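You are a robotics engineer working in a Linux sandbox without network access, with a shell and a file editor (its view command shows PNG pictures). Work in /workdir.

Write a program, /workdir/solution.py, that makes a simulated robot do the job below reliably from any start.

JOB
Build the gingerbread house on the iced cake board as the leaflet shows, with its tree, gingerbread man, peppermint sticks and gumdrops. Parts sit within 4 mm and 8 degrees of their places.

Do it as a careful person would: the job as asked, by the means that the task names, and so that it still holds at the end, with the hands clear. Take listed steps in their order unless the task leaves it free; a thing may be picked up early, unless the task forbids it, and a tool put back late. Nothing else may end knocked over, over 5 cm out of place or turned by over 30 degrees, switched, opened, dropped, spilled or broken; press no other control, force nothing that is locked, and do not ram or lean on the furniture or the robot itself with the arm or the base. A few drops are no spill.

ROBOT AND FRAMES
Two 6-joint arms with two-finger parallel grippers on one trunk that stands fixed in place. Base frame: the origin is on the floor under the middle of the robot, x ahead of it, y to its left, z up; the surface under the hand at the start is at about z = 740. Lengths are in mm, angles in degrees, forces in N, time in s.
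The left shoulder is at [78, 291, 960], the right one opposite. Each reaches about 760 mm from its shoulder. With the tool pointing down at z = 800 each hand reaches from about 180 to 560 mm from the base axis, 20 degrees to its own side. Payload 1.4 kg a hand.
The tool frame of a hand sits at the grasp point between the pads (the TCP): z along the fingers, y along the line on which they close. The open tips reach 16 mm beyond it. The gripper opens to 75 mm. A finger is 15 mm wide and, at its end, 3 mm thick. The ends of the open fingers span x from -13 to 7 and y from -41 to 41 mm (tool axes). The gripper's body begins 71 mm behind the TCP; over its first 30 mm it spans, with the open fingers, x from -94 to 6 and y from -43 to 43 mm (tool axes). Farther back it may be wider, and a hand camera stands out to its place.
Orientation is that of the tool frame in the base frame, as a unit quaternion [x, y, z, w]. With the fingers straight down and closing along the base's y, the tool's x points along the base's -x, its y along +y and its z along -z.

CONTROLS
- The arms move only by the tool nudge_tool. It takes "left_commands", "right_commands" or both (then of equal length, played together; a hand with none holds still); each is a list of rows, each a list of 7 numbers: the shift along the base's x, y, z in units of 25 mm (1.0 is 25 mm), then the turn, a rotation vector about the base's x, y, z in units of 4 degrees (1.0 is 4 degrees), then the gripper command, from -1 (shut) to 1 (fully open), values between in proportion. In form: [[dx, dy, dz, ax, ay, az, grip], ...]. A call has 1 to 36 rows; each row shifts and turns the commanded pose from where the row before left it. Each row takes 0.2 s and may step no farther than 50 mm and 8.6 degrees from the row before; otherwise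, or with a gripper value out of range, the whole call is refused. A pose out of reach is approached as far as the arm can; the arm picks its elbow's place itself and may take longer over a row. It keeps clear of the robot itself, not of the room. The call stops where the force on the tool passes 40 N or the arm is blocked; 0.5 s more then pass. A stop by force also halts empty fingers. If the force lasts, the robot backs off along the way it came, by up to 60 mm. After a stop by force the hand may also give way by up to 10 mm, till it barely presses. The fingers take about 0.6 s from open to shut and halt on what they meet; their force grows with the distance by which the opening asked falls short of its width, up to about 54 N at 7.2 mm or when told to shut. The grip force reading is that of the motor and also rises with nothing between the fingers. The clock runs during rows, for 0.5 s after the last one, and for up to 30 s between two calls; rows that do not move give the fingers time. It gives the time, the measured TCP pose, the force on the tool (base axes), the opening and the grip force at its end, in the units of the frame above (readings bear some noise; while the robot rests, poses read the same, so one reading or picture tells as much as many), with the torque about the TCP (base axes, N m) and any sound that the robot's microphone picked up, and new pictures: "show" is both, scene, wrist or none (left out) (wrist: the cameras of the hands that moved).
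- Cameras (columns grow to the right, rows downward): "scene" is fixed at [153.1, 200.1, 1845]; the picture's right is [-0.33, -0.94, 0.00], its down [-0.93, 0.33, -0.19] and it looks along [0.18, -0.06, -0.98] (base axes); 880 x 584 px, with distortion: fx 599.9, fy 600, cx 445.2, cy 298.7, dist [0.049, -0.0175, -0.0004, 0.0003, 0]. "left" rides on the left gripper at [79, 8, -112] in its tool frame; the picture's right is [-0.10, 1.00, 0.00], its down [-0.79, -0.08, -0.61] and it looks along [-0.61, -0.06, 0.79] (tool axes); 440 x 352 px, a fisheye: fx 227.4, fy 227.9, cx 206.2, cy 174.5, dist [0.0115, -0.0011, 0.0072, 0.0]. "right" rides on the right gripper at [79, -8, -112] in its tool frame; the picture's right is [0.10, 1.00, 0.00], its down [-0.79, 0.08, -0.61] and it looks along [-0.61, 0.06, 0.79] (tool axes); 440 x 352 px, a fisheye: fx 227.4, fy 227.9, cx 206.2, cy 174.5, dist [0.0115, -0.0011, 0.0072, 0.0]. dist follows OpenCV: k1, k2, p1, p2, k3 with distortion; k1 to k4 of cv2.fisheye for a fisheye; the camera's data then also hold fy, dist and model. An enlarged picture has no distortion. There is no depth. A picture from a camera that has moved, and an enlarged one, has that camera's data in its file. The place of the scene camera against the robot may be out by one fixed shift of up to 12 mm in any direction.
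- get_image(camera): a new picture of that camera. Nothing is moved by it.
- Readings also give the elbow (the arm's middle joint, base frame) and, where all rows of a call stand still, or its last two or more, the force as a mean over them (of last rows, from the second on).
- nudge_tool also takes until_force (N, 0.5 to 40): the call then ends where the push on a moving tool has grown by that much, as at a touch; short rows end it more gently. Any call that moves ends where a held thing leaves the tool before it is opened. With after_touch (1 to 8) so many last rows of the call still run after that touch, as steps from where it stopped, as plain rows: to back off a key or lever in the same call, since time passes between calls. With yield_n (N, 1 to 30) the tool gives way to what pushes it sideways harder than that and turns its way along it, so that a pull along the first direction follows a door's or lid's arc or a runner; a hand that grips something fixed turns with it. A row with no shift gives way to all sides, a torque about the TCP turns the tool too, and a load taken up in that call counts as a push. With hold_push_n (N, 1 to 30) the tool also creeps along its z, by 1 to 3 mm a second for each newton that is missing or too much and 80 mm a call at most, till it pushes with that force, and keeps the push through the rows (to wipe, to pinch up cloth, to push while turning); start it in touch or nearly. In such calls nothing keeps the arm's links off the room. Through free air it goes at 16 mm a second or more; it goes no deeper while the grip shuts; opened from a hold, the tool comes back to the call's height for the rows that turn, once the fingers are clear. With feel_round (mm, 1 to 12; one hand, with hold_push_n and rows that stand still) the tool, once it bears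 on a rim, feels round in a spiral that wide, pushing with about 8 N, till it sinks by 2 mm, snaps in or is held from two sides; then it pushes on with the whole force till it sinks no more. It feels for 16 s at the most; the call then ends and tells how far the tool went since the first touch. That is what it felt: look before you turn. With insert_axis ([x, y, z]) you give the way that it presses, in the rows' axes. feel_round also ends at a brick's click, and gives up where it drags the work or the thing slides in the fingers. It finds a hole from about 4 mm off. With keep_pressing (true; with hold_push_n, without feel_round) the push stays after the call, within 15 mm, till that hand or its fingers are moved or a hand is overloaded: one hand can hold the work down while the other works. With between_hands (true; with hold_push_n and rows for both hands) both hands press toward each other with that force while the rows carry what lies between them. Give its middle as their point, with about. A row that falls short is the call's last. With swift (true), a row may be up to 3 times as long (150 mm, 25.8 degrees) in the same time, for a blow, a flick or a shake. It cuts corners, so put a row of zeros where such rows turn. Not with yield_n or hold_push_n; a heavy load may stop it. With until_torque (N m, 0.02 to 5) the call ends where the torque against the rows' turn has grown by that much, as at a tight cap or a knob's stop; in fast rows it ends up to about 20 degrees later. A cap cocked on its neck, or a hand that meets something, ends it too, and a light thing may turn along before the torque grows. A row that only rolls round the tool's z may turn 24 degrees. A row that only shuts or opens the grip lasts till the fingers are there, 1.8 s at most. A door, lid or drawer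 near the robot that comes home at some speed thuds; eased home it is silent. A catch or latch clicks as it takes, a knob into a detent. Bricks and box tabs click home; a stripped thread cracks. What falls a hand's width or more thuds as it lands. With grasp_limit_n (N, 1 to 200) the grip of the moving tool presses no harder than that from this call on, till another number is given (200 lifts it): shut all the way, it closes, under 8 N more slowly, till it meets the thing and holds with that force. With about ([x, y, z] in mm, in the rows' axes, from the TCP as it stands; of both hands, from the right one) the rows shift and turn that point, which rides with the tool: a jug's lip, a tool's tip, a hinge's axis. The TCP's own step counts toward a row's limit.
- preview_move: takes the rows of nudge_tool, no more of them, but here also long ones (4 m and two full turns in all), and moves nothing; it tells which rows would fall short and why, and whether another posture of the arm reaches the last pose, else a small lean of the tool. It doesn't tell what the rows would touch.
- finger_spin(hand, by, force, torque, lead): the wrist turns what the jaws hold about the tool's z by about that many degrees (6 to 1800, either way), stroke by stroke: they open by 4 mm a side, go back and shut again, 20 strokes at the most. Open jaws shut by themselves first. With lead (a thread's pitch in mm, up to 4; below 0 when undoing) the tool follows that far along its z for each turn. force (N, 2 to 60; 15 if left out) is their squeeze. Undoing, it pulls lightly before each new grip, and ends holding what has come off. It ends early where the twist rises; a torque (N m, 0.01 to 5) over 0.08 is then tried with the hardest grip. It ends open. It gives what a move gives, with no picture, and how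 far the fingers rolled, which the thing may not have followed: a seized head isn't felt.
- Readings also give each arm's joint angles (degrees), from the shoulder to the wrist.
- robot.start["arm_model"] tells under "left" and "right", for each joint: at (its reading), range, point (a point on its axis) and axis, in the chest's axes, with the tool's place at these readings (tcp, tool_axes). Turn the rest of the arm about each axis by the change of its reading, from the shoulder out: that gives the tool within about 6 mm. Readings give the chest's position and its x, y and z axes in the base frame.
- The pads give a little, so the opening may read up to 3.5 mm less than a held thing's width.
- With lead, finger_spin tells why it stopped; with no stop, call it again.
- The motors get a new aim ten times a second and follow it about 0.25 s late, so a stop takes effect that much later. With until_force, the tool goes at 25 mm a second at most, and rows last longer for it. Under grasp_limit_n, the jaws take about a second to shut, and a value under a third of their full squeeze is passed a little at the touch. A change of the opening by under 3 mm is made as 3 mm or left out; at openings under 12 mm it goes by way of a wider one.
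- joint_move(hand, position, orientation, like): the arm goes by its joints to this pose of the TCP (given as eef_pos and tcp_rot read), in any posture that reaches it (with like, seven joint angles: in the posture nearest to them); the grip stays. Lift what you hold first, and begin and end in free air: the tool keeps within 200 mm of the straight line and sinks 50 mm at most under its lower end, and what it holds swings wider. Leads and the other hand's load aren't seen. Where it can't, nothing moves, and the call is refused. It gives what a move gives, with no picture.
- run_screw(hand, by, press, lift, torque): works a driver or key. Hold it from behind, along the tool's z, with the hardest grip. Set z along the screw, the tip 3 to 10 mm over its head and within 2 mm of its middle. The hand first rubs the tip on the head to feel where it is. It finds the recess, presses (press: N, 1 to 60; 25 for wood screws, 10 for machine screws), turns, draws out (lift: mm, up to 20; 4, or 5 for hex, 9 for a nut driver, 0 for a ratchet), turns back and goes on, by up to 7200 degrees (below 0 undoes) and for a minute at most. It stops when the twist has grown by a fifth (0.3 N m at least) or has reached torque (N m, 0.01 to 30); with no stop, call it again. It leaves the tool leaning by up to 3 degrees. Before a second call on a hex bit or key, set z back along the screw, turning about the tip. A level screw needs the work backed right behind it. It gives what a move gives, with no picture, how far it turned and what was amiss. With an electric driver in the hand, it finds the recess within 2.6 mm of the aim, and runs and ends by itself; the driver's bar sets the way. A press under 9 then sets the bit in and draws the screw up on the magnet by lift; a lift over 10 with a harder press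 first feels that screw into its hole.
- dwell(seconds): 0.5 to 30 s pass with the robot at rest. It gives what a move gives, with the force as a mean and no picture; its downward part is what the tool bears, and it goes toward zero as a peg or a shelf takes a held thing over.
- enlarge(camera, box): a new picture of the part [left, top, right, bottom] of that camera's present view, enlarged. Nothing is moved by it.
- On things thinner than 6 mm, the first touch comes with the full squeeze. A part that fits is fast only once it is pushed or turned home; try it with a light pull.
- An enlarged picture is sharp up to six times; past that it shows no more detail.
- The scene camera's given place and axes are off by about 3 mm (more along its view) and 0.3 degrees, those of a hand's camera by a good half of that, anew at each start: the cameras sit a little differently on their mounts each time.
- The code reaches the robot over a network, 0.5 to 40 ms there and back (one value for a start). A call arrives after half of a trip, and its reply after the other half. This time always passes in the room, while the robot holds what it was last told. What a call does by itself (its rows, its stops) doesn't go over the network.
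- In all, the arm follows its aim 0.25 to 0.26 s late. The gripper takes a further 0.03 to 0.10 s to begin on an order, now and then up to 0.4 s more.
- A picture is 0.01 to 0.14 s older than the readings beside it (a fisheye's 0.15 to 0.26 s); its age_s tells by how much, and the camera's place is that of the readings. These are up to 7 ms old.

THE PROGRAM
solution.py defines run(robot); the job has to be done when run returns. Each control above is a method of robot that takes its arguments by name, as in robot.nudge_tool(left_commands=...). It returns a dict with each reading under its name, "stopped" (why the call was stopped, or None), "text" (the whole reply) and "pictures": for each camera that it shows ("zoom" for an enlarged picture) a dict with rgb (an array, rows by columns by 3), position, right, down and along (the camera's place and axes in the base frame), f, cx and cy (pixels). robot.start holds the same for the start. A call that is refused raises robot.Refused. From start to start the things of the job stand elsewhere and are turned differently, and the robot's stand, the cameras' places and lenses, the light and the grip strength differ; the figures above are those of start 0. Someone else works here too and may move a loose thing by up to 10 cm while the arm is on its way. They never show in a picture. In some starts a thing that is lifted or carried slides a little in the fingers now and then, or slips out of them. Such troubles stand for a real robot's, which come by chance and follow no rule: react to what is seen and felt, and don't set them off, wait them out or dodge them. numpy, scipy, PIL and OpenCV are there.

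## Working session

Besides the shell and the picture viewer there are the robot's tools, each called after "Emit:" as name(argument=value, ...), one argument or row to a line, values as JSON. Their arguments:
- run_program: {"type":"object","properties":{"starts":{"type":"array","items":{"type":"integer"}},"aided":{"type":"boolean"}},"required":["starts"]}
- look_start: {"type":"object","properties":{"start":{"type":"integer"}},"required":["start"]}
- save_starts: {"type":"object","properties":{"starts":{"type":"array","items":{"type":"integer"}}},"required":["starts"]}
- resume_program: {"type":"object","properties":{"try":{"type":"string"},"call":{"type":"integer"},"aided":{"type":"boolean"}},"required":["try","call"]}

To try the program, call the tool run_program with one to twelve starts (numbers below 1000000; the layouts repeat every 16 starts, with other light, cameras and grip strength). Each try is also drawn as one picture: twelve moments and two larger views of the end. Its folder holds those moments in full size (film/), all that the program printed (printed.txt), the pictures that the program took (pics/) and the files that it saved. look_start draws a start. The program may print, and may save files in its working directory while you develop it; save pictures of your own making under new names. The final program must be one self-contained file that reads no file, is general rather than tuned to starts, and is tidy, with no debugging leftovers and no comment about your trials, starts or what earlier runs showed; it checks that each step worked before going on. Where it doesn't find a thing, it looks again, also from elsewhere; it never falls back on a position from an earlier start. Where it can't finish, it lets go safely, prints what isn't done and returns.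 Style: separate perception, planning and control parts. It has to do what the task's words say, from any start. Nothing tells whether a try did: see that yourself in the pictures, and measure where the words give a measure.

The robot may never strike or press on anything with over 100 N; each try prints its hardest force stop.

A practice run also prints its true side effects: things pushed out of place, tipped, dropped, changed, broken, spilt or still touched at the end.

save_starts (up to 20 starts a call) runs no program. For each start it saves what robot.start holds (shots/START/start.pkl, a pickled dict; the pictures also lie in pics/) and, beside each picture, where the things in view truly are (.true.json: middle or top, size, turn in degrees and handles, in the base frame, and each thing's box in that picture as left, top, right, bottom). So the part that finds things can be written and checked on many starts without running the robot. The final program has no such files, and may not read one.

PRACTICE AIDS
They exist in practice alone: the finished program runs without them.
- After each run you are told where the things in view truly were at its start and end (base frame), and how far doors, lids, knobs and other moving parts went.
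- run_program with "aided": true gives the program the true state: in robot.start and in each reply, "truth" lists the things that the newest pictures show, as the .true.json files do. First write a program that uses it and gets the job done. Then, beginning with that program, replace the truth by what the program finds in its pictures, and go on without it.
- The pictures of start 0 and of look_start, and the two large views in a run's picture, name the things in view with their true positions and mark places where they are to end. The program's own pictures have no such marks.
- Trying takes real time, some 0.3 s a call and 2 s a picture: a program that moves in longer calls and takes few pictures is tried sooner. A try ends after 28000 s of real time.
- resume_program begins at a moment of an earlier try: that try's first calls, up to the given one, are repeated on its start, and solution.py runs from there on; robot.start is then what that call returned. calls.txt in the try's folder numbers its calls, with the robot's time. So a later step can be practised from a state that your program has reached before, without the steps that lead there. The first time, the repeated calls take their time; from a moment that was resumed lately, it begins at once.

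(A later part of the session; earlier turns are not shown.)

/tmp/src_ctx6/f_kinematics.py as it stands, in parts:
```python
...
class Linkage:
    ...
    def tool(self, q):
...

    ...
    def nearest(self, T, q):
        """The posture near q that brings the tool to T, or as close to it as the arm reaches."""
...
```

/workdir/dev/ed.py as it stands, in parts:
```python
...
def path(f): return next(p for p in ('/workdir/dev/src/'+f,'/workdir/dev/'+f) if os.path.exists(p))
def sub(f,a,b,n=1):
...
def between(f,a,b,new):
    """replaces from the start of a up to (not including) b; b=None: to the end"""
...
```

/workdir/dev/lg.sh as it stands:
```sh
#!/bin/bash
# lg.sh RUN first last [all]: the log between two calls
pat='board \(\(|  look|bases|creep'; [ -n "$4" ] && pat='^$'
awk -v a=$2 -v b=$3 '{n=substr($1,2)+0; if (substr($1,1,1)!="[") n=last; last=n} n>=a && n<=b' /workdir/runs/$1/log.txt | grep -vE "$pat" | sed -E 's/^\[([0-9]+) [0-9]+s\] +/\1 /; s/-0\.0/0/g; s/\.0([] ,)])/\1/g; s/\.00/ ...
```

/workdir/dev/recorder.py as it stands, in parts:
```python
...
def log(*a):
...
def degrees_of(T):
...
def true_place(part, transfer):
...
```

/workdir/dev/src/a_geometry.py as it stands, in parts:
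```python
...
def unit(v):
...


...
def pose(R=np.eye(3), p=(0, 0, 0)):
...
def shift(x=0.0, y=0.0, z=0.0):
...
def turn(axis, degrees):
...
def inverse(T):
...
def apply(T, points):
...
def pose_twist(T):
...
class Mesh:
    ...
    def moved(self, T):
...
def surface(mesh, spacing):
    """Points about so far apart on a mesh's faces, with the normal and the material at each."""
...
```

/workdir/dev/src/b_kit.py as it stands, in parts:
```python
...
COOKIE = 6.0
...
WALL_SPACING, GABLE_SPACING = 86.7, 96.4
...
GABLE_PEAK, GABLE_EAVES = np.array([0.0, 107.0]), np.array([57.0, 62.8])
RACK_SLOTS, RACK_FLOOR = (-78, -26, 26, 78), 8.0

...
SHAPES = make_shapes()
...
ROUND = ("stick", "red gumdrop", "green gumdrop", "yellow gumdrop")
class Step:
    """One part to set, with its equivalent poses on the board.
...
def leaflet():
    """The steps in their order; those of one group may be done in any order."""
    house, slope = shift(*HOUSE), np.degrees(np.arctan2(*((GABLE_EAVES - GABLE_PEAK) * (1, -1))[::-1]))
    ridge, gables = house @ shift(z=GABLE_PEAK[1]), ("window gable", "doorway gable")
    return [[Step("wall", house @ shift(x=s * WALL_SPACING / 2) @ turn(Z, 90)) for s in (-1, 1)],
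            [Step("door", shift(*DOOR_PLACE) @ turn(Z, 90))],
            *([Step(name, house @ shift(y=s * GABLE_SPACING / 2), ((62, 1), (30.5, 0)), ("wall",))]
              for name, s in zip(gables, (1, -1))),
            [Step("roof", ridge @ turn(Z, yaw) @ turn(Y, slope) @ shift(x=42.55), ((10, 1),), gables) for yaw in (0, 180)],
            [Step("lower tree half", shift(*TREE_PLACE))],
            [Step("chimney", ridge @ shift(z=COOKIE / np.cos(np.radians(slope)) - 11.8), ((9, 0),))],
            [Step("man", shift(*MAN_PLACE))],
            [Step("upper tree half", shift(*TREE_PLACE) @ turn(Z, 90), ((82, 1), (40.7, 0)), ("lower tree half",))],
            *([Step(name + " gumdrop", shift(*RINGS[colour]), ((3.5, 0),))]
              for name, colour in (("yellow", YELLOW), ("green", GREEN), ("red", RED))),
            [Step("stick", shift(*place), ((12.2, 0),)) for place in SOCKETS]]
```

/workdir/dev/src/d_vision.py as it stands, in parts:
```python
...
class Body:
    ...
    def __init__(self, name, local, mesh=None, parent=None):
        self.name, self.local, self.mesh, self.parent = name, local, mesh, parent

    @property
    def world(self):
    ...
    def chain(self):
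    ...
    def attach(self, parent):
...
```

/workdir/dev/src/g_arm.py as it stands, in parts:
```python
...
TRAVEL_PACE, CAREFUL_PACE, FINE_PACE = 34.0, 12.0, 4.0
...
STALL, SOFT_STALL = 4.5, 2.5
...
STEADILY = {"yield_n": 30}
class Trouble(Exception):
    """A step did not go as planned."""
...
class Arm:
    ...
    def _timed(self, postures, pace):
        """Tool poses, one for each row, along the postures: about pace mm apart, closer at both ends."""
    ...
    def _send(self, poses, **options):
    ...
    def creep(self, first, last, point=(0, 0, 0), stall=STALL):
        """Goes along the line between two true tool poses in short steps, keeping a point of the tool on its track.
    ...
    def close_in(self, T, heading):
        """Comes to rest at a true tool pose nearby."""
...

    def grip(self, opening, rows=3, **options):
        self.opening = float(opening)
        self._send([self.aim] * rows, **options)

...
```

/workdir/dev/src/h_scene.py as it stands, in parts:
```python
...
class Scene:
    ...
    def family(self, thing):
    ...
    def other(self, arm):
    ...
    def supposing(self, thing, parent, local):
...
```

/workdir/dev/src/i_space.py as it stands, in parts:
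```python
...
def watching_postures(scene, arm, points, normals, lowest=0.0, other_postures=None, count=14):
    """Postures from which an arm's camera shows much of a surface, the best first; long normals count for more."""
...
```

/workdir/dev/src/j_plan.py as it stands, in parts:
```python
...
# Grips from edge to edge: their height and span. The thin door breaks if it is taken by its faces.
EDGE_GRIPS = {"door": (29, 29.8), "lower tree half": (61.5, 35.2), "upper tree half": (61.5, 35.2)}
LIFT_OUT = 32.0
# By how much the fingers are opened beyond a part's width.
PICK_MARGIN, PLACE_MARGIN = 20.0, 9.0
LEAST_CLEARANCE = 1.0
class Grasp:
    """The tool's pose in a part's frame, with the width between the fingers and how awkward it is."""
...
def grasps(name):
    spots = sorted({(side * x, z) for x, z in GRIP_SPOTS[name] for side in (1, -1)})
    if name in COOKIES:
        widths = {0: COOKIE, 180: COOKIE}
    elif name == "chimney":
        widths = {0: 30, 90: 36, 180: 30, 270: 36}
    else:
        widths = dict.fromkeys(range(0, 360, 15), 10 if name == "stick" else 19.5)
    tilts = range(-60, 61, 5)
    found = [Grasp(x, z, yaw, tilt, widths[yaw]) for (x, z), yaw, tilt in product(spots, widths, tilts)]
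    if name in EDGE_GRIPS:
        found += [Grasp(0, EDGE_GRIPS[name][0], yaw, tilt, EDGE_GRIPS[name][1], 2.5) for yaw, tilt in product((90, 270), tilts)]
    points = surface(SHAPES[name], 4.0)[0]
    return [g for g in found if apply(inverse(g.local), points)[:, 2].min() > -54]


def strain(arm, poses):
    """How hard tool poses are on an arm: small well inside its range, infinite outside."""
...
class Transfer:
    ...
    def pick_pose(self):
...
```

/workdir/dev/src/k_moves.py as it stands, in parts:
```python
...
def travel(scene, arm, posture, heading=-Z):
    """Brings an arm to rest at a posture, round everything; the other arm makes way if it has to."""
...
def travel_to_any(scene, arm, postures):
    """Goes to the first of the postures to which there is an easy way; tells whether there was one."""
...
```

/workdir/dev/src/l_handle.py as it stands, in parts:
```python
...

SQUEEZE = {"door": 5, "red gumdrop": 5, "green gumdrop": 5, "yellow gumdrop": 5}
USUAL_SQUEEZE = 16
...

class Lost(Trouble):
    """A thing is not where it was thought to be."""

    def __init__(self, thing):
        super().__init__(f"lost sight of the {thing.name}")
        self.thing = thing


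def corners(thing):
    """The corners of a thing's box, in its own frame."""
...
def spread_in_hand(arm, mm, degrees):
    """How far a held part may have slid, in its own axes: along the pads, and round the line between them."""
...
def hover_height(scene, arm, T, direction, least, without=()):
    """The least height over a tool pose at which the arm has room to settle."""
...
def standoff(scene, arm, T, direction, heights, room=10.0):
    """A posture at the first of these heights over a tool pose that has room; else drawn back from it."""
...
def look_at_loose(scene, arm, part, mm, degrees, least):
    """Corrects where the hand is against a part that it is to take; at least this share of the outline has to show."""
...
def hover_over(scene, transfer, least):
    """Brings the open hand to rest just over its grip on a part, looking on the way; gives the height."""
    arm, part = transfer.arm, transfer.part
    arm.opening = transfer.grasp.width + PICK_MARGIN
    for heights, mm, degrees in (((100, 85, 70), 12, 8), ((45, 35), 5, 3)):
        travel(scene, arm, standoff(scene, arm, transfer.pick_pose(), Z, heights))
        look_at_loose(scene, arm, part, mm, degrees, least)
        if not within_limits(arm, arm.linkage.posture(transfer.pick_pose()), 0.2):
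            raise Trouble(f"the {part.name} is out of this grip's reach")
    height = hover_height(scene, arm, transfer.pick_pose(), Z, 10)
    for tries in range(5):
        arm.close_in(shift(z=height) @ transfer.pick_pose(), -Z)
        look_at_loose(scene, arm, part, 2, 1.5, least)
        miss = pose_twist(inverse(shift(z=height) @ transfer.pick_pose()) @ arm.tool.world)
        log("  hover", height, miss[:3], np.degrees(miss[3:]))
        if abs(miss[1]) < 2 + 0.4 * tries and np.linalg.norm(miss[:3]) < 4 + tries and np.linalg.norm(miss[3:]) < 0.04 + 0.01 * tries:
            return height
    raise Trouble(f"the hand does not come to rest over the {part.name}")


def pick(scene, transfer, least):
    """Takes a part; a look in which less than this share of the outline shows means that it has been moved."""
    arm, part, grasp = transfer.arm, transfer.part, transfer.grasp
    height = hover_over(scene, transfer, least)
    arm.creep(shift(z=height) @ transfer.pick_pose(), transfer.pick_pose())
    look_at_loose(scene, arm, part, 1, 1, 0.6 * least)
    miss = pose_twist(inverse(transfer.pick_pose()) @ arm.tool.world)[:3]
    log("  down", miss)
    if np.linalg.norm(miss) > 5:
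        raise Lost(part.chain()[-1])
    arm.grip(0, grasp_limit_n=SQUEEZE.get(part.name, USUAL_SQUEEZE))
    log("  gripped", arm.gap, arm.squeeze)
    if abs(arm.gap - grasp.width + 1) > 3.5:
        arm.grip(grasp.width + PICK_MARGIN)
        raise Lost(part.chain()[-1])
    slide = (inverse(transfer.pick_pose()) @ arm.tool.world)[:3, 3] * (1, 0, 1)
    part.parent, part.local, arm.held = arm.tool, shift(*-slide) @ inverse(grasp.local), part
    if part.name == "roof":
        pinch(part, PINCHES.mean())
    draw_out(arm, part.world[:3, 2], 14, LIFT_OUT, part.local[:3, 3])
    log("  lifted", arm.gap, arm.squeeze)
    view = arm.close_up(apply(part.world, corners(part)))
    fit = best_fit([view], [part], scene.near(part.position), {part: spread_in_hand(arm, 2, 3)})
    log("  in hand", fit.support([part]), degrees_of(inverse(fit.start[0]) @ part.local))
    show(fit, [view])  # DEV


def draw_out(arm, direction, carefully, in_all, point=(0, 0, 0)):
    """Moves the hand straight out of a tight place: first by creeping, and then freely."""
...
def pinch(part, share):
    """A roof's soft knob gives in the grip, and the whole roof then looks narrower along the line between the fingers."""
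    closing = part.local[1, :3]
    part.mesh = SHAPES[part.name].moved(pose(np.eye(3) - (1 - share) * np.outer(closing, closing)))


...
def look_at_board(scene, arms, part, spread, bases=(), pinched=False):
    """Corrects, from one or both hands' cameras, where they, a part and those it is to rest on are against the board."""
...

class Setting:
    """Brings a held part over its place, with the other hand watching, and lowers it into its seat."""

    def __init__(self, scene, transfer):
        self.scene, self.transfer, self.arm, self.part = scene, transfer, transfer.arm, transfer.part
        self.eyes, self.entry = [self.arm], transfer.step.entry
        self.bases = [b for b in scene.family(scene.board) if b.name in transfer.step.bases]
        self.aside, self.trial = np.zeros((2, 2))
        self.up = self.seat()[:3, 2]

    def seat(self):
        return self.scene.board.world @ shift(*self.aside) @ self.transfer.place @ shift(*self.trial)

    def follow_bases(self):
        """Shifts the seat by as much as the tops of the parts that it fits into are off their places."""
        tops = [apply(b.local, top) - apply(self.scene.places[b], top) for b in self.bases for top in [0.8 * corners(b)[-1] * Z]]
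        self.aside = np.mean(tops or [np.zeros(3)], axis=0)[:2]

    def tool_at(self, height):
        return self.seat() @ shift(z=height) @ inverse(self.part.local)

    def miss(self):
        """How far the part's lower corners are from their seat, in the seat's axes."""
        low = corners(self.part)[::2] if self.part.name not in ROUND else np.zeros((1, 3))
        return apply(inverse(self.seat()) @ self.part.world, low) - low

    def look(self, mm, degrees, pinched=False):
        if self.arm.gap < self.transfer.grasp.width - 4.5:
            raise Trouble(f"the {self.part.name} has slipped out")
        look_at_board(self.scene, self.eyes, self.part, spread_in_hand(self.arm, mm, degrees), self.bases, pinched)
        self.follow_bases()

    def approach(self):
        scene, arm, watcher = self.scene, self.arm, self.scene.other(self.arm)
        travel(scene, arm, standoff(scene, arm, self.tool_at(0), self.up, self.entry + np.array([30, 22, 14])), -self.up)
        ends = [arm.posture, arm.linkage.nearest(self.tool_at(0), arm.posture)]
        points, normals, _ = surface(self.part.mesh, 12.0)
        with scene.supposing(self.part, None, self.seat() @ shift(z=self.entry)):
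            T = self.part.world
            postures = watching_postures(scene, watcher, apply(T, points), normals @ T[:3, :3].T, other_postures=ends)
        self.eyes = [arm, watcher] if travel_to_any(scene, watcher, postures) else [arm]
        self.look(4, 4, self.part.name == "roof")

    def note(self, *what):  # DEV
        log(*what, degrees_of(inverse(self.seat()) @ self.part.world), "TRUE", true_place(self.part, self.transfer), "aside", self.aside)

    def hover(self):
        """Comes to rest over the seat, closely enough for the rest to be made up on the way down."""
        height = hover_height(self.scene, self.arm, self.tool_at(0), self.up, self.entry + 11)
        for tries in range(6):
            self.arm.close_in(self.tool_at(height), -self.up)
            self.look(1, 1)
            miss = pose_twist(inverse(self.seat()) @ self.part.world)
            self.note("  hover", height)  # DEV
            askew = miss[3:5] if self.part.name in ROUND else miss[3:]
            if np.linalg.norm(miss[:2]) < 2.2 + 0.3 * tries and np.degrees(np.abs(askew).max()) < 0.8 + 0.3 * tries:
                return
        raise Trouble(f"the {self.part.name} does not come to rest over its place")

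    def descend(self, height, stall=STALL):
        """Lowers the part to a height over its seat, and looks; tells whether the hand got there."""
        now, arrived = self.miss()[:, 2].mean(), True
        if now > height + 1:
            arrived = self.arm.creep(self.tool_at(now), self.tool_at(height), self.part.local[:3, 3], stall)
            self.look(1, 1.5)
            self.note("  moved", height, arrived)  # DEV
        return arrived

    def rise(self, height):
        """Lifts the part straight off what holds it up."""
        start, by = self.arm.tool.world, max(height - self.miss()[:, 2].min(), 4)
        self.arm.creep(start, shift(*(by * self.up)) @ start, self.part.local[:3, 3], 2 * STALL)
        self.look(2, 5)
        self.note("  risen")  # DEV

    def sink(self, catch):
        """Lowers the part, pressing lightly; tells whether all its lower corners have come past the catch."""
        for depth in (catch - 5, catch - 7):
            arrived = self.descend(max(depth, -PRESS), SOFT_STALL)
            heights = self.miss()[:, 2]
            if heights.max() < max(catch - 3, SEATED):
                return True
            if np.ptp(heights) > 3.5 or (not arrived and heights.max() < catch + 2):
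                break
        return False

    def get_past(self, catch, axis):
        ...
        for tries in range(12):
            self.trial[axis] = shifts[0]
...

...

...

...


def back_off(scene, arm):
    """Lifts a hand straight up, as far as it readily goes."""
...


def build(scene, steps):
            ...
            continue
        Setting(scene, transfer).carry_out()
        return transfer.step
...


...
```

```bash
cd /workdir/dev; cat ed.py; mkdir -p bak; cp -r src bak/src_ctx9; python3 - <<'EOF'
import sys; sys.path.insert(0,'/workdir/dev')
from ed import *
import inspect
print([n for n in dir() if not n.startswith('_')])
EOF
sed -n 14,72p src/a_geometry.py
```

```text
import os
def path(f): return next(p for p in ('/workdir/dev/src/'+f,'/workdir/dev/'+f) if os.path.exists(p))
def sub(f,a,b,n=1):
    f=path(f)
    s=open(f).read(); assert s.count(a)>=1,(f,a); open(f,'w').write(s.replace(a,b) if n==0 else s.replace(a,b,n))
def between(f,a,b,new):
    """replaces from the start of a up to (not including) b; b=None: to the end"""
    f=path(f)
    s=open(f).read(); i=s.index(a); j=len(s) if b is None else s.index(b,i+1); open(f,'w').write(s[:i]+new+s[j:])
['between', 'inspect', 'os', 'path', 'sub', 'sys']
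# ======================================================================================

X, Y, Z = np.eye(3)


def unit(v):
    v = np.asarray(v, float)
    return v / np.maximum(np.linalg.norm(v, axis=-1, keepdims=True), 1e-12)


def rot_exp(w):
    return cv2.Rodrigues(np.asarray(w, float))[0]


def rot_log(R):
    return Rotation.from_matrix(R[:3, :3]).as_rotvec()


def pose(R=np.eye(3), p=(0, 0, 0)):
    T = np.eye(4)
    T[:3, :3], T[:3, 3] = R, p
    return T


def shift(x=0.0, y=0.0, z=0.0):
    return pose(p=(x, y, z))


def turn(axis, degrees):
    return pose(rot_exp(axis * np.radians(degrees)))


def inverse(T):
    return pose(T[:3, :3].T, -T[:3, :3].T @ T[:3, 3])


def apply(T, points):
    return np.asarray(points, float) @ T[:3, :3].T + T[:3, 3]


def twist_pose(v):
    return pose(rot_exp(v[3:]), v[:3])


def pose_twist(T):
    return np.r_[T[:3, 3], rot_log(T)]


def blend(A, B, share):
    return A @ twist_pose(share * pose_twist(inverse(A) @ B))


def gap_between(A, B):
    """Distance (mm) and angle (degrees) between two poses."""
    return np.linalg.norm(A[:3, 3] - B[:3, 3]), np.degrees(np.linalg.norm(rot_log(inverse(A) @ B)))


def yaw_of(T):
    return np.degrees(np.arctan2(T[1, 0], T[0, 0]))
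```

```bash
cd /workdir/dev; cat > /tmp/e1.py <<'EOF'
import sys; sys.path.insert(0,'/workdir/dev')
from ed import *
sub('d_vision.py','''        self.name, self.local, self.mesh, self.parent = name, local, mesh, parent
''','''        self.name, self.local, self.mesh, self.parent = name, local, mesh, parent
        self.squash = np.eye(4)
''')
sub('g_arm.py','''    def grip(self, opening, rows=3, **options):''','''    def relax(self):
        """Takes the aim back to where the tool is held up, so that it no longer presses."""
        self.wanted, self.sides = self.read, np.zeros(6)
        self._send(self._timed(np.array([self.aimed, self.read - self.sag]), CAREFUL_PACE), **STEADILY)

    def grip(self, opening, rows=3, **options):''')
sub('j_plan.py','EDGE_GRIPS = {"door": (29, 29.8)','EDGE_GRIPS = {"door": (34, 29.8)')
sub('j_plan.py','PICK_MARGIN, PLACE_MARGIN = 20.0, 9.0','PICK_MARGIN, PLACE_MARGIN = 20.0, 9.5')
sub('j_plan.py','''    found = [Grasp(x, z, yaw, tilt, widths[yaw]) for (x, z), yaw, tilt in product(spots, widths, tilts)]
''','''    # A roof that is pinched along the ridge has its slots too close together.
    costs = {yaw: 2 * np.cos(np.radians(yaw)) ** 2 * (name == "roof") for yaw in widths}
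    found = [Grasp(x, z, yaw, tilt, widths[yaw], costs[yaw]) for (x, z), yaw, tilt in product(spots, widths, tilts)]
''')
sub('b_kit.py','''RACK_SLOTS, RACK_FLOOR''','''TAB_HEIGHT, SLANT = 9.0, 5.0
ROOF_SLOTS = np.array([(0, -0.5, 0), (0, 0.5, 0)]) * GABLE_SPACING
SLANT_DROP = ROOF_SLOTS[1, 1] * np.sin(np.radians(SLANT))
RACK_SLOTS, RACK_FLOOR''')
sub('b_kit.py','''            [Step("roof", ridge @ turn(Z, yaw) @ turn(Y, slope) @ shift(x=42.55), ((10, 1),), gables) for yaw in (0, 180)],''',
'''            [Step("roof", ridge @ turn(Z, yaw) @ turn(Y, slope) @ shift(x=42.55), ((TAB_HEIGHT + SLANT_DROP, 1),), gables)
             for yaw in (0, 180)],''')
between('l_handle.py','SQUEEZE = {"door"','class Lost','''# How hard (N) parts are held; the cookies that are taken by their faces bear more.
SQUEEZE, FACE_SQUEEZE = {"roof": 3, "chimney": 5, "stick": 5, "lower tree half": 3, "upper tree half": 3}, 14
LIGHT_SQUEEZE = 3
# Shutting fingers crack the door, so they are set a little narrower than it is and pushed down over its round top.
WEDGE_GAP, WEDGE_HEIGHT = 28.8, 30.0
PRESS, SEATED = 1.0, 2.5
# How closely (mm) a part is lined up before it goes past a catch, and the shifts tried when it is caught all the same.
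LINED_UP, USUALLY_LINED_UP = {"roof": 0.8, "window gable": 1.1, "doorway gable": 1.1, "upper tree half": 1.1}, 1.6
SHIFTS = 0, 0, 1.2, -1.2, 0.6, -0.6, 2.2, -2.2
PINCHES = np.linspace(0.94, 1.0, 5)


''')
between('l_handle.py','    height = hover_height(scene, arm, transfer.pick_pose(), Z, 10)','    for tries in range(5):','''    if part.name == "door":
        arm.grip(WEDGE_GAP - 5, 1, grasp_limit_n=200)
        arm.grip(WEDGE_GAP, 1)
    height = hover_height(scene, arm, transfer.pick_pose(), Z, WEDGE_HEIGHT if part.name == "door" else 10)
''')
between('l_handle.py','def pick(scene','    slide = (inverse','''def shut(arm, part, width):
    """Shuts the fingers on a part; they try again where they have overshot on a roof, which they would pinch."""
    limit = FACE_SQUEEZE if width == COOKIE else SQUEEZE.get(part.name, LIGHT_SQUEEZE)
    for tries in range(3):
        if tries:
            arm.grip(width + 6, 1)
        arm.grip(0, grasp_limit_n=limit)
        log("  gripped", arm.gap, arm.squeeze)
        if part.name != "roof" or arm.squeeze < 2 * limit:
            return


def pick(scene, transfer, least):
    """Takes a part; a look in which less than this share of the outline shows means that it has been moved."""
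    arm, part, grasp = transfer.arm, transfer.part, transfer.grasp
    height = hover_over(scene, transfer, least)
    arm.creep(shift(z=height) @ transfer.pick_pose(), transfer.pick_pose(), stall=STALL * (1 + (part.name == "door")))
    look_at_loose(scene, arm, part, 1, 1, 0.6 * least)
    miss = pose_twist(inverse(transfer.pick_pose()) @ arm.tool.world)[:3]
    log("  down", miss, arm.gap, arm.squeeze)
    if np.linalg.norm(miss) > 5:
        raise Lost(part.chain()[-1])
    if part.name != "door":
        shut(arm, part, grasp.width)
    if abs(arm.gap - grasp.width + 1) > 3.5 or arm.squeeze < 0.5:
        arm.grip(grasp.width + PICK_MARGIN)
        raise Lost(part.chain()[-1])
''')
sub('l_handle.py','''    part.mesh = SHAPES[part.name].moved(pose(np.eye(3) - (1 - share) * np.outer(closing, closing)))''',
'''    part.squash = pose(np.eye(3) - (1 - share) * np.outer(closing, closing))
    part.mesh = SHAPES[part.name].moved(part.squash)''')
sub('l_handle.py','''"""A roof's soft knob gives in the grip, and the whole roof then looks narrower along the line between the fingers."""''',
'''"""A roof gives in the grip: it gets narrower along the line between the fingers."""''')
between('l_handle.py','class Setting:','def back_off','''class Setting:
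    """Brings a held part over its place, with the other hand watching, and lowers it into its seat."""

    def __init__(self, scene, transfer):
        self.scene, self.transfer, self.arm, self.part = scene, transfer, transfer.arm, transfer.part
        self.eyes, self.entry = [self.arm], transfer.step.entry
        self.bases = [b for b in scene.family(scene.board) if b.name in transfer.step.bases]
        self.trial = np.zeros(2)

    @property
    def place(self):
        return self.scene.board.world @ self.transfer.place

    def astray(self, base):
        """How far the top of a part that this one fits into is off its own place, in this part's axes."""
        top = 0.8 * corners(base)[-1] * Z
        return (apply(base.local, top) - apply(self.scene.places[base], top)) * (1, 1, 0) @ self.transfer.place[:3, :3]

    def track(self, height):
        """The pose that the part is to have at a height over its seat."""
        aside = np.mean([self.astray(base) for base in self.bases] or [np.zeros(3)], axis=0)
        return self.place @ shift(*aside) @ shift(*self.trial, height)

    def tool_at(self, height):
        return self.track(height) @ inverse(self.part.local)

    @property
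    def up(self):
        return unit((self.track(1) - self.track(0))[:3, 3])

    def marks(self):
        """The points of the part that are caught, if it is."""
        return np.zeros((1, 3)) if self.part.name in ROUND else corners(self.part)[::2]

    def heights(self):
        return apply(inverse(self.track(0)) @ self.part.world, self.marks())[:, 2]

    def off_track(self):
        """By how much the worst of the marks is off its way down, along the part's x and y."""
        T = inverse(self.track(self.heights().mean())) @ self.part.world
        return np.abs(apply(T, self.marks()) - self.marks())[:, :2].max(axis=0)

    def look(self, mm, degrees, pinched=False):
        if self.arm.gap < self.transfer.grasp.width - 4.5:
            raise Trouble(f"the {self.part.name} has slipped out")
        look_at_board(self.scene, self.eyes, self.part, spread_in_hand(self.arm, mm, degrees), self.bases, pinched)

    def approach(self):
        scene, arm, watcher = self.scene, self.arm, self.scene.other(self.arm)
        travel(scene, arm, standoff(scene, arm, self.tool_at(0), self.up, self.entry + np.array([30, 22, 14])), -self.up)
        ends = [arm.posture, arm.linkage.nearest(self.tool_at(0), arm.posture)]
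        points, normals, _ = surface(self.part.mesh, 12.0)
        with scene.supposing(self.part, None, self.track(self.entry)):
            T = self.part.world
            postures = watching_postures(scene, watcher, apply(T, points), normals @ T[:3, :3].T, other_postures=ends)
        self.eyes = [arm, watcher] if travel_to_any(scene, watcher, postures) else [arm]
        self.look(4, 4, self.part.name == "roof")

    def note(self, *what):  # DEV
        log(*what, self.heights(), "off", self.off_track(), "place", degrees_of(inverse(self.place) @ self.part.world), "TRUE", true_place(self.part, self.transfer), "astray", [self.astray(b)[:2] for b in self.bases])

    def hover(self):
        """Comes to rest over the seat, closely enough for the rest to be made up on the way down."""
        height = hover_height(self.scene, self.arm, self.tool_at(0), self.up, self.entry + 11)
        for tries in range(6):
            self.arm.close_in(self.tool_at(height), -self.up)
            self.look(1, 1)
            miss = pose_twist(inverse(self.track(self.heights().mean())) @ self.part.world)
            self.note("  hover", height)  # DEV
            askew = miss[3:5] if self.part.name in ROUND else miss[3:]
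            if np.linalg.norm(miss[:2]) < 2.2 + 0.3 * tries and np.degrees(np.abs(askew).max()) < 0.8 + 0.3 * tries:
                return
        raise Trouble(f"the {self.part.name} does not come to rest over its place")

    def descend(self, height, stall=STALL):
        """Lowers the part to a height over its seat, and looks; tells whether the hand got there."""
        now, arrived = self.heights().mean(), True
        if now > height + 1:
            arrived = self.arm.creep(self.tool_at(now), self.tool_at(height), self.part.local[:3, 3], stall)
            self.look(1, 1.5)
            self.note("  moved", height, arrived)  # DEV
        return arrived

    def rise(self, height):
        """Lifts the part straight off what holds it up."""
        start, by = self.arm.tool.world, max(height - self.heights().min(), 4)
        self.arm.creep(start, shift(*(by * self.up)) @ start, self.part.local[:3, 3], 2 * STALL)
        self.look(2, 5)
        self.note("  risen")  # DEV

    def lined_up(self, axis, tries):
        miss, within = self.off_track() - 0.15 * tries, LINED_UP.get(self.part.name, USUALLY_LINED_UP)
        return miss[axis] < within and miss[1 - axis] < 2.2

    def sink(self, catch):
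        """Lowers the part, pressing lightly; tells whether all its lower corners have come past the catch."""
        for depth in (catch - 5, catch - 7):
            arrived = self.descend(max(depth, -PRESS), SOFT_STALL)
            heights = self.heights()
            if heights.max() < max(catch - 3.5, SEATED):
                return True
            if np.ptp(heights) > 3.5 or (not arrived and heights.max() < catch + 2):
                break
        return False

    def get_past(self, catch, axis):
        """Lines the part up just over a catch and takes it past; if it is caught, tries a little to either side."""
        jams = 0
        for tries in range(12):
            self.trial[axis] = SHIFTS[jams % len(SHIFTS)]
            if catch == self.entry:
                self.hover()
            else:
                self.descend(catch + 12)
            self.descend(catch + 4.5)
            if self.lined_up(axis, tries):
                if self.sink(catch):
                    return
                log("  JAM", self.trial, self.heights())
                jams += 1
            self.rise(catch + (5 if catch == self.entry else 16))
        raise Trouble(f"the {self.part.name} does not go into its place")

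    def push_home(self):
        for stall in (SOFT_STALL, STALL):
            self.descend(-PRESS, stall)
            if self.heights().max() < SEATED:
                return
        if self.heights().max() > 2 * SEATED:
            raise Trouble(f"the {self.part.name} does not go all the way down")

    def release(self):
        """Lets go in two steps, so that a part that rocks is still kept from falling."""
        scene, arm, part = self.scene, self.arm, self.part
        arm.relax()
        for margin in (PLACE_MARGIN - 3.3, PLACE_MARGIN):
            arm.grip(self.transfer.grasp.width + margin, 2)
        part.attach(scene.board)
        arm.held, part.mesh, scene.places[part] = None, SHAPES[part.name], self.transfer.place
        draw_out(arm, self.place[:3, 2], 24, 45, (0, 0, 10))
        look_at_board(scene, self.eyes, part, (2, 2, 2, 3, 3, 3))
        log("  SET", part.name, degrees_of(inverse(self.transfer.place) @ part.local), "TRUE", true_place(part, self.transfer))

    def carry_out(self):
        self.approach()
        for catch, axis in self.transfer.step.catches:
            self.get_past(catch, axis)
        self.push_home()
        self.release()


class RoofSetting(Setting):
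    """The gables seldom stand just right for both slots, so a roof comes down aslant and takes one tab after the other."""

    def __init__(self, scene, transfer):
        super().__init__(scene, transfer)
        self.bases.sort(key=lambda gable: (inverse(transfer.place) @ gable.local)[1, 3])
        self.jams, self.low = [0, 0], 0
        self.choose_slant()

    def choose_slant(self):
        """The end that goes first is the one that suits the arm; or else that whose gable is farther off its place."""
        costs = []
        for self.low in (0, 1):
            costs.append(strain(self.arm, self.tool_at(0)) - 0.5 * abs(self.astray(self.bases[self.low])[1]))
        self.low = int(np.argmin(costs))

    def marks(self):
        return apply(self.part.squash, ROOF_SLOTS)

    def track(self, height):
        gates = ROOF_SLOTS - self.marks() + [self.astray(gable) + SHIFTS[jams % len(SHIFTS)] * Y for gable, jams in zip(self.bases, self.jams)]
        side = 2 * self.low - 1
        aside = gates.mean(axis=0) + (height - TAB_HEIGHT) / SLANT_DROP * side * (gates[1] - gates[0]) / 2 * Y
        return self.place @ shift(*aside[:2], height) @ turn(X, -side * SLANT)

    def heights(self):
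        return apply(inverse(self.place) @ self.part.world, self.marks())[:, 2]

    def get_past(self, catch, axis):
        for tries in range(12):
            self.choose_slant()
            self.hover()
            self.descend(catch + 4.5)
            if self.lined_up(axis, tries):
                for end, height in ((self.low, TAB_HEIGHT - 1), (1 - self.low, 0)):
                    self.descend(height, SOFT_STALL)
                    if self.heights()[end] > TAB_HEIGHT - 3:
                        log("  JAM", end, self.low, self.heights())
                        self.jams[end] += 1
                        break
                else:
                    return
            self.rise(TAB_HEIGHT + 5)
        raise Trouble("a roof does not go over the gables' tabs")

    def push_home(self):
        start = self.arm.tool.world
        self.arm.creep(start, shift(*(-(self.heights().mean() + 2 * PRESS) * self.place[:3, 2])) @ start, self.part.local[:3, 3], SOFT_STALL)


''')
sub('l_handle.py','        Setting(scene, transfer).carry_out()','        (RoofSetting if transfer.part.name == "roof" else Setting)(scene, transfer).carry_out()')
EOF
python3 /tmp/e1.py; ./py build.py; time ./py plan_test.py 0 1 2 3 4 5 8 9 10 13 14 2>&1 | cut -c1-330
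```

```text
2235 lines
Still running in the background as job /tmp/bash_jobs.1000/b89cba62b522 (pid 14460).
```

```bash
cat /tmp/bash_jobs.1000/b89cba62b522/stdout; kill -- -$(cat /tmp/bash_jobs.1000/b89cba62b522/pid); ps aux | grep -c python
```

```text
2235 lines
3
```

Emit:
resume_program(
  try="029_start41",
  call=417,
  aided=true,
)

```text
start 41: the program ran to its end; ended at 1335 s after 601 calls; force stops 0; side effects: ginger drop2 is still touched; picture: runs/035_start41/film.png
truly, at the start (base frame, mm): iced cake board middle [415.0, -12.0, 752.0], turned -3.0 degrees; gingerbread wall middle [314.0, 256.0, 779.0], turned -90.0 degrees; doorway gable middle [418.0, 255.0, 801.0], turned -90.0 degrees; tree half middle [411.0, 423.0, 789.0], turned -96.0 degrees; gingerbread roof middle [310.0, -224.0, 752.0], turned -8.0 degrees; gingerbread wall middle [366.0, 255.0, 779.0], turned -90.0 degrees; window gable middle [470.0, 255.0, 801.0], turned -90.0 degrees; tree half middle [463.0, 418.0, 789.0], turned -96.0 degrees; gingerbread roof middle [424.0, -212.0, 752.0], turned 3.0 degrees; gingerbread door cookie middle [308.0, 433.0, 773.0], turned -96.0 degrees; gingerbread man middle [360.0, 428.0, 778.0], turned -96.0 degrees; gingerbread chimney middle [517.0, -424.0, 763.0], turned -160.0 degrees; peppermint stick middle [580.0, -261.0, 775.0], turned -85.0 degrees; peppermint stick middle [583.0, -301.0, 775.0], turned -85.0 degrees; red gumdrop middle [464.0, -402.0, 750.0], turned -82.0 degrees; green gumdrop middle [503.0, -224.0, 750.0], turned 8.0 degrees
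truly, at the end (base frame, mm): iced cake board middle [416.0, -12.0, 752.0], turned -3.0 degrees; gingerbread wall middle [431.0, 10.0, 781.0], turned -93.0 degrees; doorway gable middle [387.0, -35.0, 803.0], turned -3.0 degrees; tree half middle [508.0, 24.0, 791.0], turned 178.0 degrees; gingerbread roof middle [347.0, 15.0, 839.0], turned -3.0 degrees; gingerbread wall middle [345.0, 14.0, 781.0], turned -93.0 degrees; window gable middle [392.0, 61.0, 803.0], turned -3.0 degrees; tree half middle [507.0, 24.0, 791.0], turned 89.0 degrees; gingerbread roof middle [432.0, 12.0, 839.0], turned -3.0 degrees; gingerbread door cookie middle [364.0, -58.0, 775.0], turned -93.0 degrees; gingerbread man middle [312.0, -81.0, 780.0], turned 178.0 degrees; gingerbread chimney middle [390.0, 12.0, 877.0], turned 177.0 degrees; peppermint stick middle [580.0, -261.0, 775.0], turned -85.0 degrees; peppermint stick middle [583.0, -301.0, 775.0], turned -85.0 degrees; red gumdrop middle [464.0, -402.0, 750.0], turned -82.0 degrees; green gumdrop middle [503.0, -224.0, 750.0], turned 8.0 degrees
CRASH <run_path>.Trouble: the yellow gumdrop does not go into its place
```

```bash
cd /workdir/dev; W=200 ./lg.sh 035_start41 417 850 | cut -c1-200 | head -150
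```

```text
417 resumed /workdir/runs/029_start41/state_417.npy 0.58
418 STATE 418 cpu 1.27
418 PLAN roof right 2.80 0 [0.2 0.7 -0.6 -1.4 -5.2 20.5]
424 hover 10 [0.3 0.2 -0.9] [-0.2 0 -0.2]
429 down [0.2 1.2 -0.5] 40.10 0.10
430 gripped 19.70 3.70
436 lifted 19.70 3.30
437 in hand (129,0.83) [-0.2 -0.9 0.4 -0.6 0 0]
442 pinch [65.7 74 78.2 73.7 67.6] 97.08
445 hover 24.20 [27.8 19.9] off [1.1 0.3] place [1.1 2.5 23.9 -4.8 -0.1 -0.1] TRUE ([0.1 4.1 24.4],0,38) astray ([-0.7 1.3],[1 1.8])
449 moved 17.70 True [21.8 13.8] off [0.7 0.4] place [-0.5 1.9 17.8 -4.8 0.1 -0.2] TRUE ([0.1 2.9 18],0,38) astray ([-0.9 1.2],[0.9 1.8])
455 moved 8 True [10.9 2.7] off [1 0] place [0.5 1.2 6.8 -4.9 -0.2 -0.5] TRUE ([0.2 2.6 8],-1,38) astray ([-1.1 1.1],[0.9 1.8])
460 moved 0 True [-0.8 -0.4] off [1 0.9] place [0.4 1.2 -0.6 0.2 -1.3 -0.5] TRUE ([0 1.4 0.2],0,36) astray ([-1.3 1.2],[0.9 1.9])
477 SET roof [1.3 2.4 -1.6 0.7 0.3 -0.7] TRUE ([1.2 2.3 -1.4],-1,38)
478 STATE 478 cpu 17.29
478 PLAN roof right 0.30 0 [0 0 -1 0 0 23]
484 hover 10 [0.4 0.9 0.5] [-0.1 -0.3 0.3]
489 down [-0.2 0.1 0.4] 39.60 0
490 gripped 19.20 7.20
492 gripped 19.20 6
494 gripped 19.20 5.80
499 lifted 19.20 5.90
500 in hand (241,0.88) [-0.2 0.4 -0.9 0 -0.1 0.3]
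505 pinch [67.6 76.9 76.9 72.5 60.8] 96.59
508 hover 24.20 [29 20.6] off [0.3 0.4] place [-0.2 3.4 24.8 -5 0.1 -0.3] TRUE ([0.2 4.3 24.1],0,38) astray ([-1.3 1.2],[0.7 1.9])
513 moved 17.70 True [22.2 13.9] off [0.2 0.2] place [-0.2 2.2 18 -5 0.1 -0.2] TRUE ([0.4 3.5 17.7],0,38) astray ([-1.3 1],[0.6 1.9])
519 moved 8 True [10.9 3.1] off [1.3 0.1] place [-1.3 1.1 7 -4.6 0.3 0.4] TRUE ([-0.3 1.8 6.8],0,38) astray ([-1.3 0.9],[0.6 1.8])
524 moved 0 True [0.5 -1.7] off [0.7 0.3] place [-1 0.3 -0.6 -1.4 -0.2 0] TRUE ([0 0.1 -1],0,38) astray ([-1.3 1],[0.5 1.8])
539 SET roof [-1.8 1.9 -0.8 -0.1 -0.2 0.1] TRUE ([-0.6 1.1 -1.8],0,38)
540 STATE 540 cpu 51.27
540 PLAN lower tree half left 0.80 0 [-0.3 0 -0.9 13.4 0 69.6]
546 hover 10 [0.3 0.2 -0.2] [0.3 -0.6 0]
551 down [-0.1 -0.6 -0.4] 26.20 0.10
552 gripped 3.60 16
557 lifted 3.60 16.60
558 in hand (41,0.53) [-0.3 -0.3 -0.1 0.3 -0.2 -0.9]
566 hover 19.50 [20.2 20.2 19.9 19.9] off [1 0.7] place [-0.9 -0.5 20.1 -0.2 0.3 -0.2] TRUE ([-1.8 1.7 20],1,0) astray ()
571 moved 13 True [13.5 13.4 13.3 13.3] off [0 0.3] place [0 0.3 13.4 -0.3 0.1 0] TRUE ([-0.8 1.7 13],1,0) astray ()
577 moved 3.50 True [3.2 3.2 2.7 2.6] off [0.6 0.4] place [-0.6 0.3 2.9 -0.5 0.5 -0.2] TRUE ([-0.8 1.7 2],1,0) astray ()
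583 moved -1 True [0.7 0.6 -0.4 -0.4] off [0.8 0.6] place [-0.8 0.4 0.1 -0.6 1 -0.2] TRUE ([-0.8 1.7 0],1,0) astray ()
598 SET lower tree half [-0.7 0.7 -0.1 -0.3 1 -0.2] TRUE ([-0.8 1.7 0],1,0)
599 STATE 599 cpu 60.44
599 PLAN chimney right 0.40 0 [0.3 0 -1 -1.8 0 45.8]
601 seek chimney ((0.82,519,-436,20),(0.27,514,-438,123))
605 hover 10 [0.6 1 0.4] [-0.1 0 0.1]
609 down [0.5 0.8 -2.5] 50.40 0.10
610 gripped 29 3.50
615 lifted 29 4.20
616 in hand (58,0.70) [1.9 0.1 -0.8 -0.3 1 -0.2]
624 hover 20 [21.2 21.1 21.2 21.1] off [0.8 0.1] place [0.7 0.1 21.2 -0.2 -0.1 0.1] TRUE ([1.5 -0.7 21.7],0,0) astray ()
629 moved 13.50 True [13.7 13.5 13.8 13.5] off [0.3 0.4] place [0.2 0.3 13.6 -0.4 -0.1 -0.4] TRUE ([1.5 -0.7 14.7],0,1) astray ()
634 moved 4 True [4.6 4.4 4.6 4.4] off [0.4 0.2] place [-0.2 0 4.5 -0.5 0 -0.4] TRUE ([1.5 -0.7 4.7],0,1) astray ()
639 moved -1 True [-1 -1.1 -1.2 -1.3] off [1 0.8] place [0.8 0.6 -1.1 -0.2 0.4 -0.5] TRUE ([1.4 0.3 -0.3],0,0) astray ()
653 SET chimney [0.5 0.4 0.1 -0.1 -0.2 -0.2] TRUE ([1.4 0.3 0.7],0,0)
654 STATE 654 cpu 70.02
654 PLAN man left 0.50 0 [-0.3 0 -0.9 2.4 0 50.6]
660 hover 10 [-0.3 -0.3 -0.4] [0.2 -0.1 0]
665 down [0.1 -0.4 -0.2] 25.70 0
666 gripped 4.30 16.80
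671 lifted 4.30 16.90
672 in hand (46,0.67) [-0.6 -0.1 0.4 0.3 -1.1 -0.8]
680 hover 19.50 [20 20 20 20] off [0.4 0.5] place [0.4 -0.4 20 -0.4 0 -0.3] TRUE ([0.1 -0.9 19.2],1,1) astray ()
685 moved 13 True [13.4 13.3 13.3 13.2] off [0.4 0.7] place [-0.3 0.5 13.3 -0.4 0.1 -0.4] TRUE ([0.1 -0.9 11.2],1,1) astray ()
691 moved 3.50 True [3.5 3.5 3 3] off [0.2 0.3] place [0.2 -0.2 3.2 0 0.7 0.2] TRUE ([0.1 0.1 3.2],1,1) astray ()
697 moved -1 True [0.7 0.7 0.1 0.1] off [0.3 0.3] place [-0.3 -0.1 0.4 0 0.7 0.5] TRUE ([-0.9 0 0.2],1,0) astray ()
711 SET man [-0.4 -0.2 0.6 0.2 0.7 1.6] TRUE ([-0.9 0 0.2],1,0)
712 STATE 712 cpu 87.09
712 PLAN upper tree half left 2.80 0 [-0.6 0 -0.8 22.5 0 46.4]
718 hover 10 [1.1 1.2 0.2] [0.1 0 0]
723 down [0.6 -1.1 -0.4] 26.20 0.10
724 gripped 4.30 16.90
729 lifted 4.30 16.70
730 in hand (27,0.50) [-0.6 -0.2 0.5 -0.2 -0.4 -0.5]
738 hover 93 [93.2 93.2 93.3 93.3] off [0.9 0.6] place [-1.6 1 93.3 -0.3 -0.1 -0.4] TRUE ([-1.7 -0.8 0],1,0) astray ([-0.7 0.6])
743 moved 86.50 True [84.7 84.6 85.4 85.4] off [0.6 0.2] place [-1.3 0.6 85 -0.4 -0.7 -0.2] TRUE ([-1.7 -0.8 0],1,0) astray ([-0.7 0.6])
749 moved 77 True [75.3 75.3 76 76] off [0.5 0.6] place [-1.2 0.2 75.6 -0.2 -0.7 -0.2] TRUE ([-1.7 -0.8 0],1,0) astray ([-0.6 0.7])
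759 moved 52.70 True [52.6 52.6 53.5 53.5] off [0.2 0.5] place [-0.5 0.2 53 0 -0.8 0.1] TRUE ([-1.7 -0.8 0],1,0) astray ([-0.7 0.7])
764 moved 45.20 True [44.9 44.9 45.7 45.7] off [0 0.7] place [-0.7 0 45.3 -0.1 -0.8 0] TRUE ([-1.7 -0.8 0],1,0) astray ([-0.7 0.7])
770 moved 35.70 True [34.6 34.6 35.3 35.3] off [0.2 0.3] place [-0.5 0.4 35 0.2 -0.7 -0.1] TRUE ([-1.7 -0.8 0],1,0) astray ([-0.7 0.7])
786 moved -1 False [-0.5 -0.5 -0.3 -0.3] off [0.2 0.6] place [-0.6 0.9 -0.4 0 -0.1 0.5] TRUE ([-1.8 0.2 0],2,1) astray ([-0.8 0.6])
800 SET upper tree half [-1 1.7 0.1 -0.1 -0.4 0.6] TRUE ([-1.8 0.2 0],2,0)
801 STATE 801 cpu 98.42
801 PLAN yellow gumdrop right 4.30 0 [0.2 -0.2 -1 -1.3 1.3 18.3]
807 hover 10 [0.5 -0.5 -1.2] [0.3 0 -0.1]
812 down [0.6 0 -0.8] 38.90 0.10
813 gripped 19 5.70
819 lifted 19 5.70
820 in hand (23,0.62) [1 0.3 1.4 0 0.5 0]
824 scattered 12 0.56 0.56
827 scattered 12 0.51 0.51
827 hover 14.50 [15.1] off [0 0.4] place [0 -0.4 15.1 -0.2 0 0.1] TRUE ([-97.1 -91.8 -9.5],11,0) astray ()
832 scattered 12 0.54 0.54
832 moved 8 True [7.8] off [0.4 0.3] place [-0.4 -0.3 7.8 -0.2 0 0] TRUE ([-97.1 -91.8 -9.5],11,0) astray ()
837 scattered 12 0.38 0.38
837 moved -1 False [4.3] off [0.7 0.1] place [-0.7 -0.1 4.3 -0.1 0.1 0] TRUE ([-97.1 -91.8 -9.5],11,0) astray ()
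837 JAM [0 0] [4.3]
840 scattered 12 0.48 0.47
840 risen [5] off [0.7 0.1] place [-0.7 -0.1 5 -0.7 -0.3 0] TRUE ([-97.1 -91.8 -9.5],11,0) astray ()
843 scattered 12 0.46 0.46
843 hover 14.50 [15.2] off [0.3 0.3] place [0.3 -0.3 15.2 0.5 0.1 0] TRUE ([-97.1 -91.8 -9.5],11,0) astray ()
848 scattered 12 0.58 0.58
848 moved 8 True [7.4] off [0.1 0.6] place [-0.1 0.6 7.4 -0.1 0.3 0] TRUE ([-97.1 -91.8 -9.5],11,0) astray ()
```

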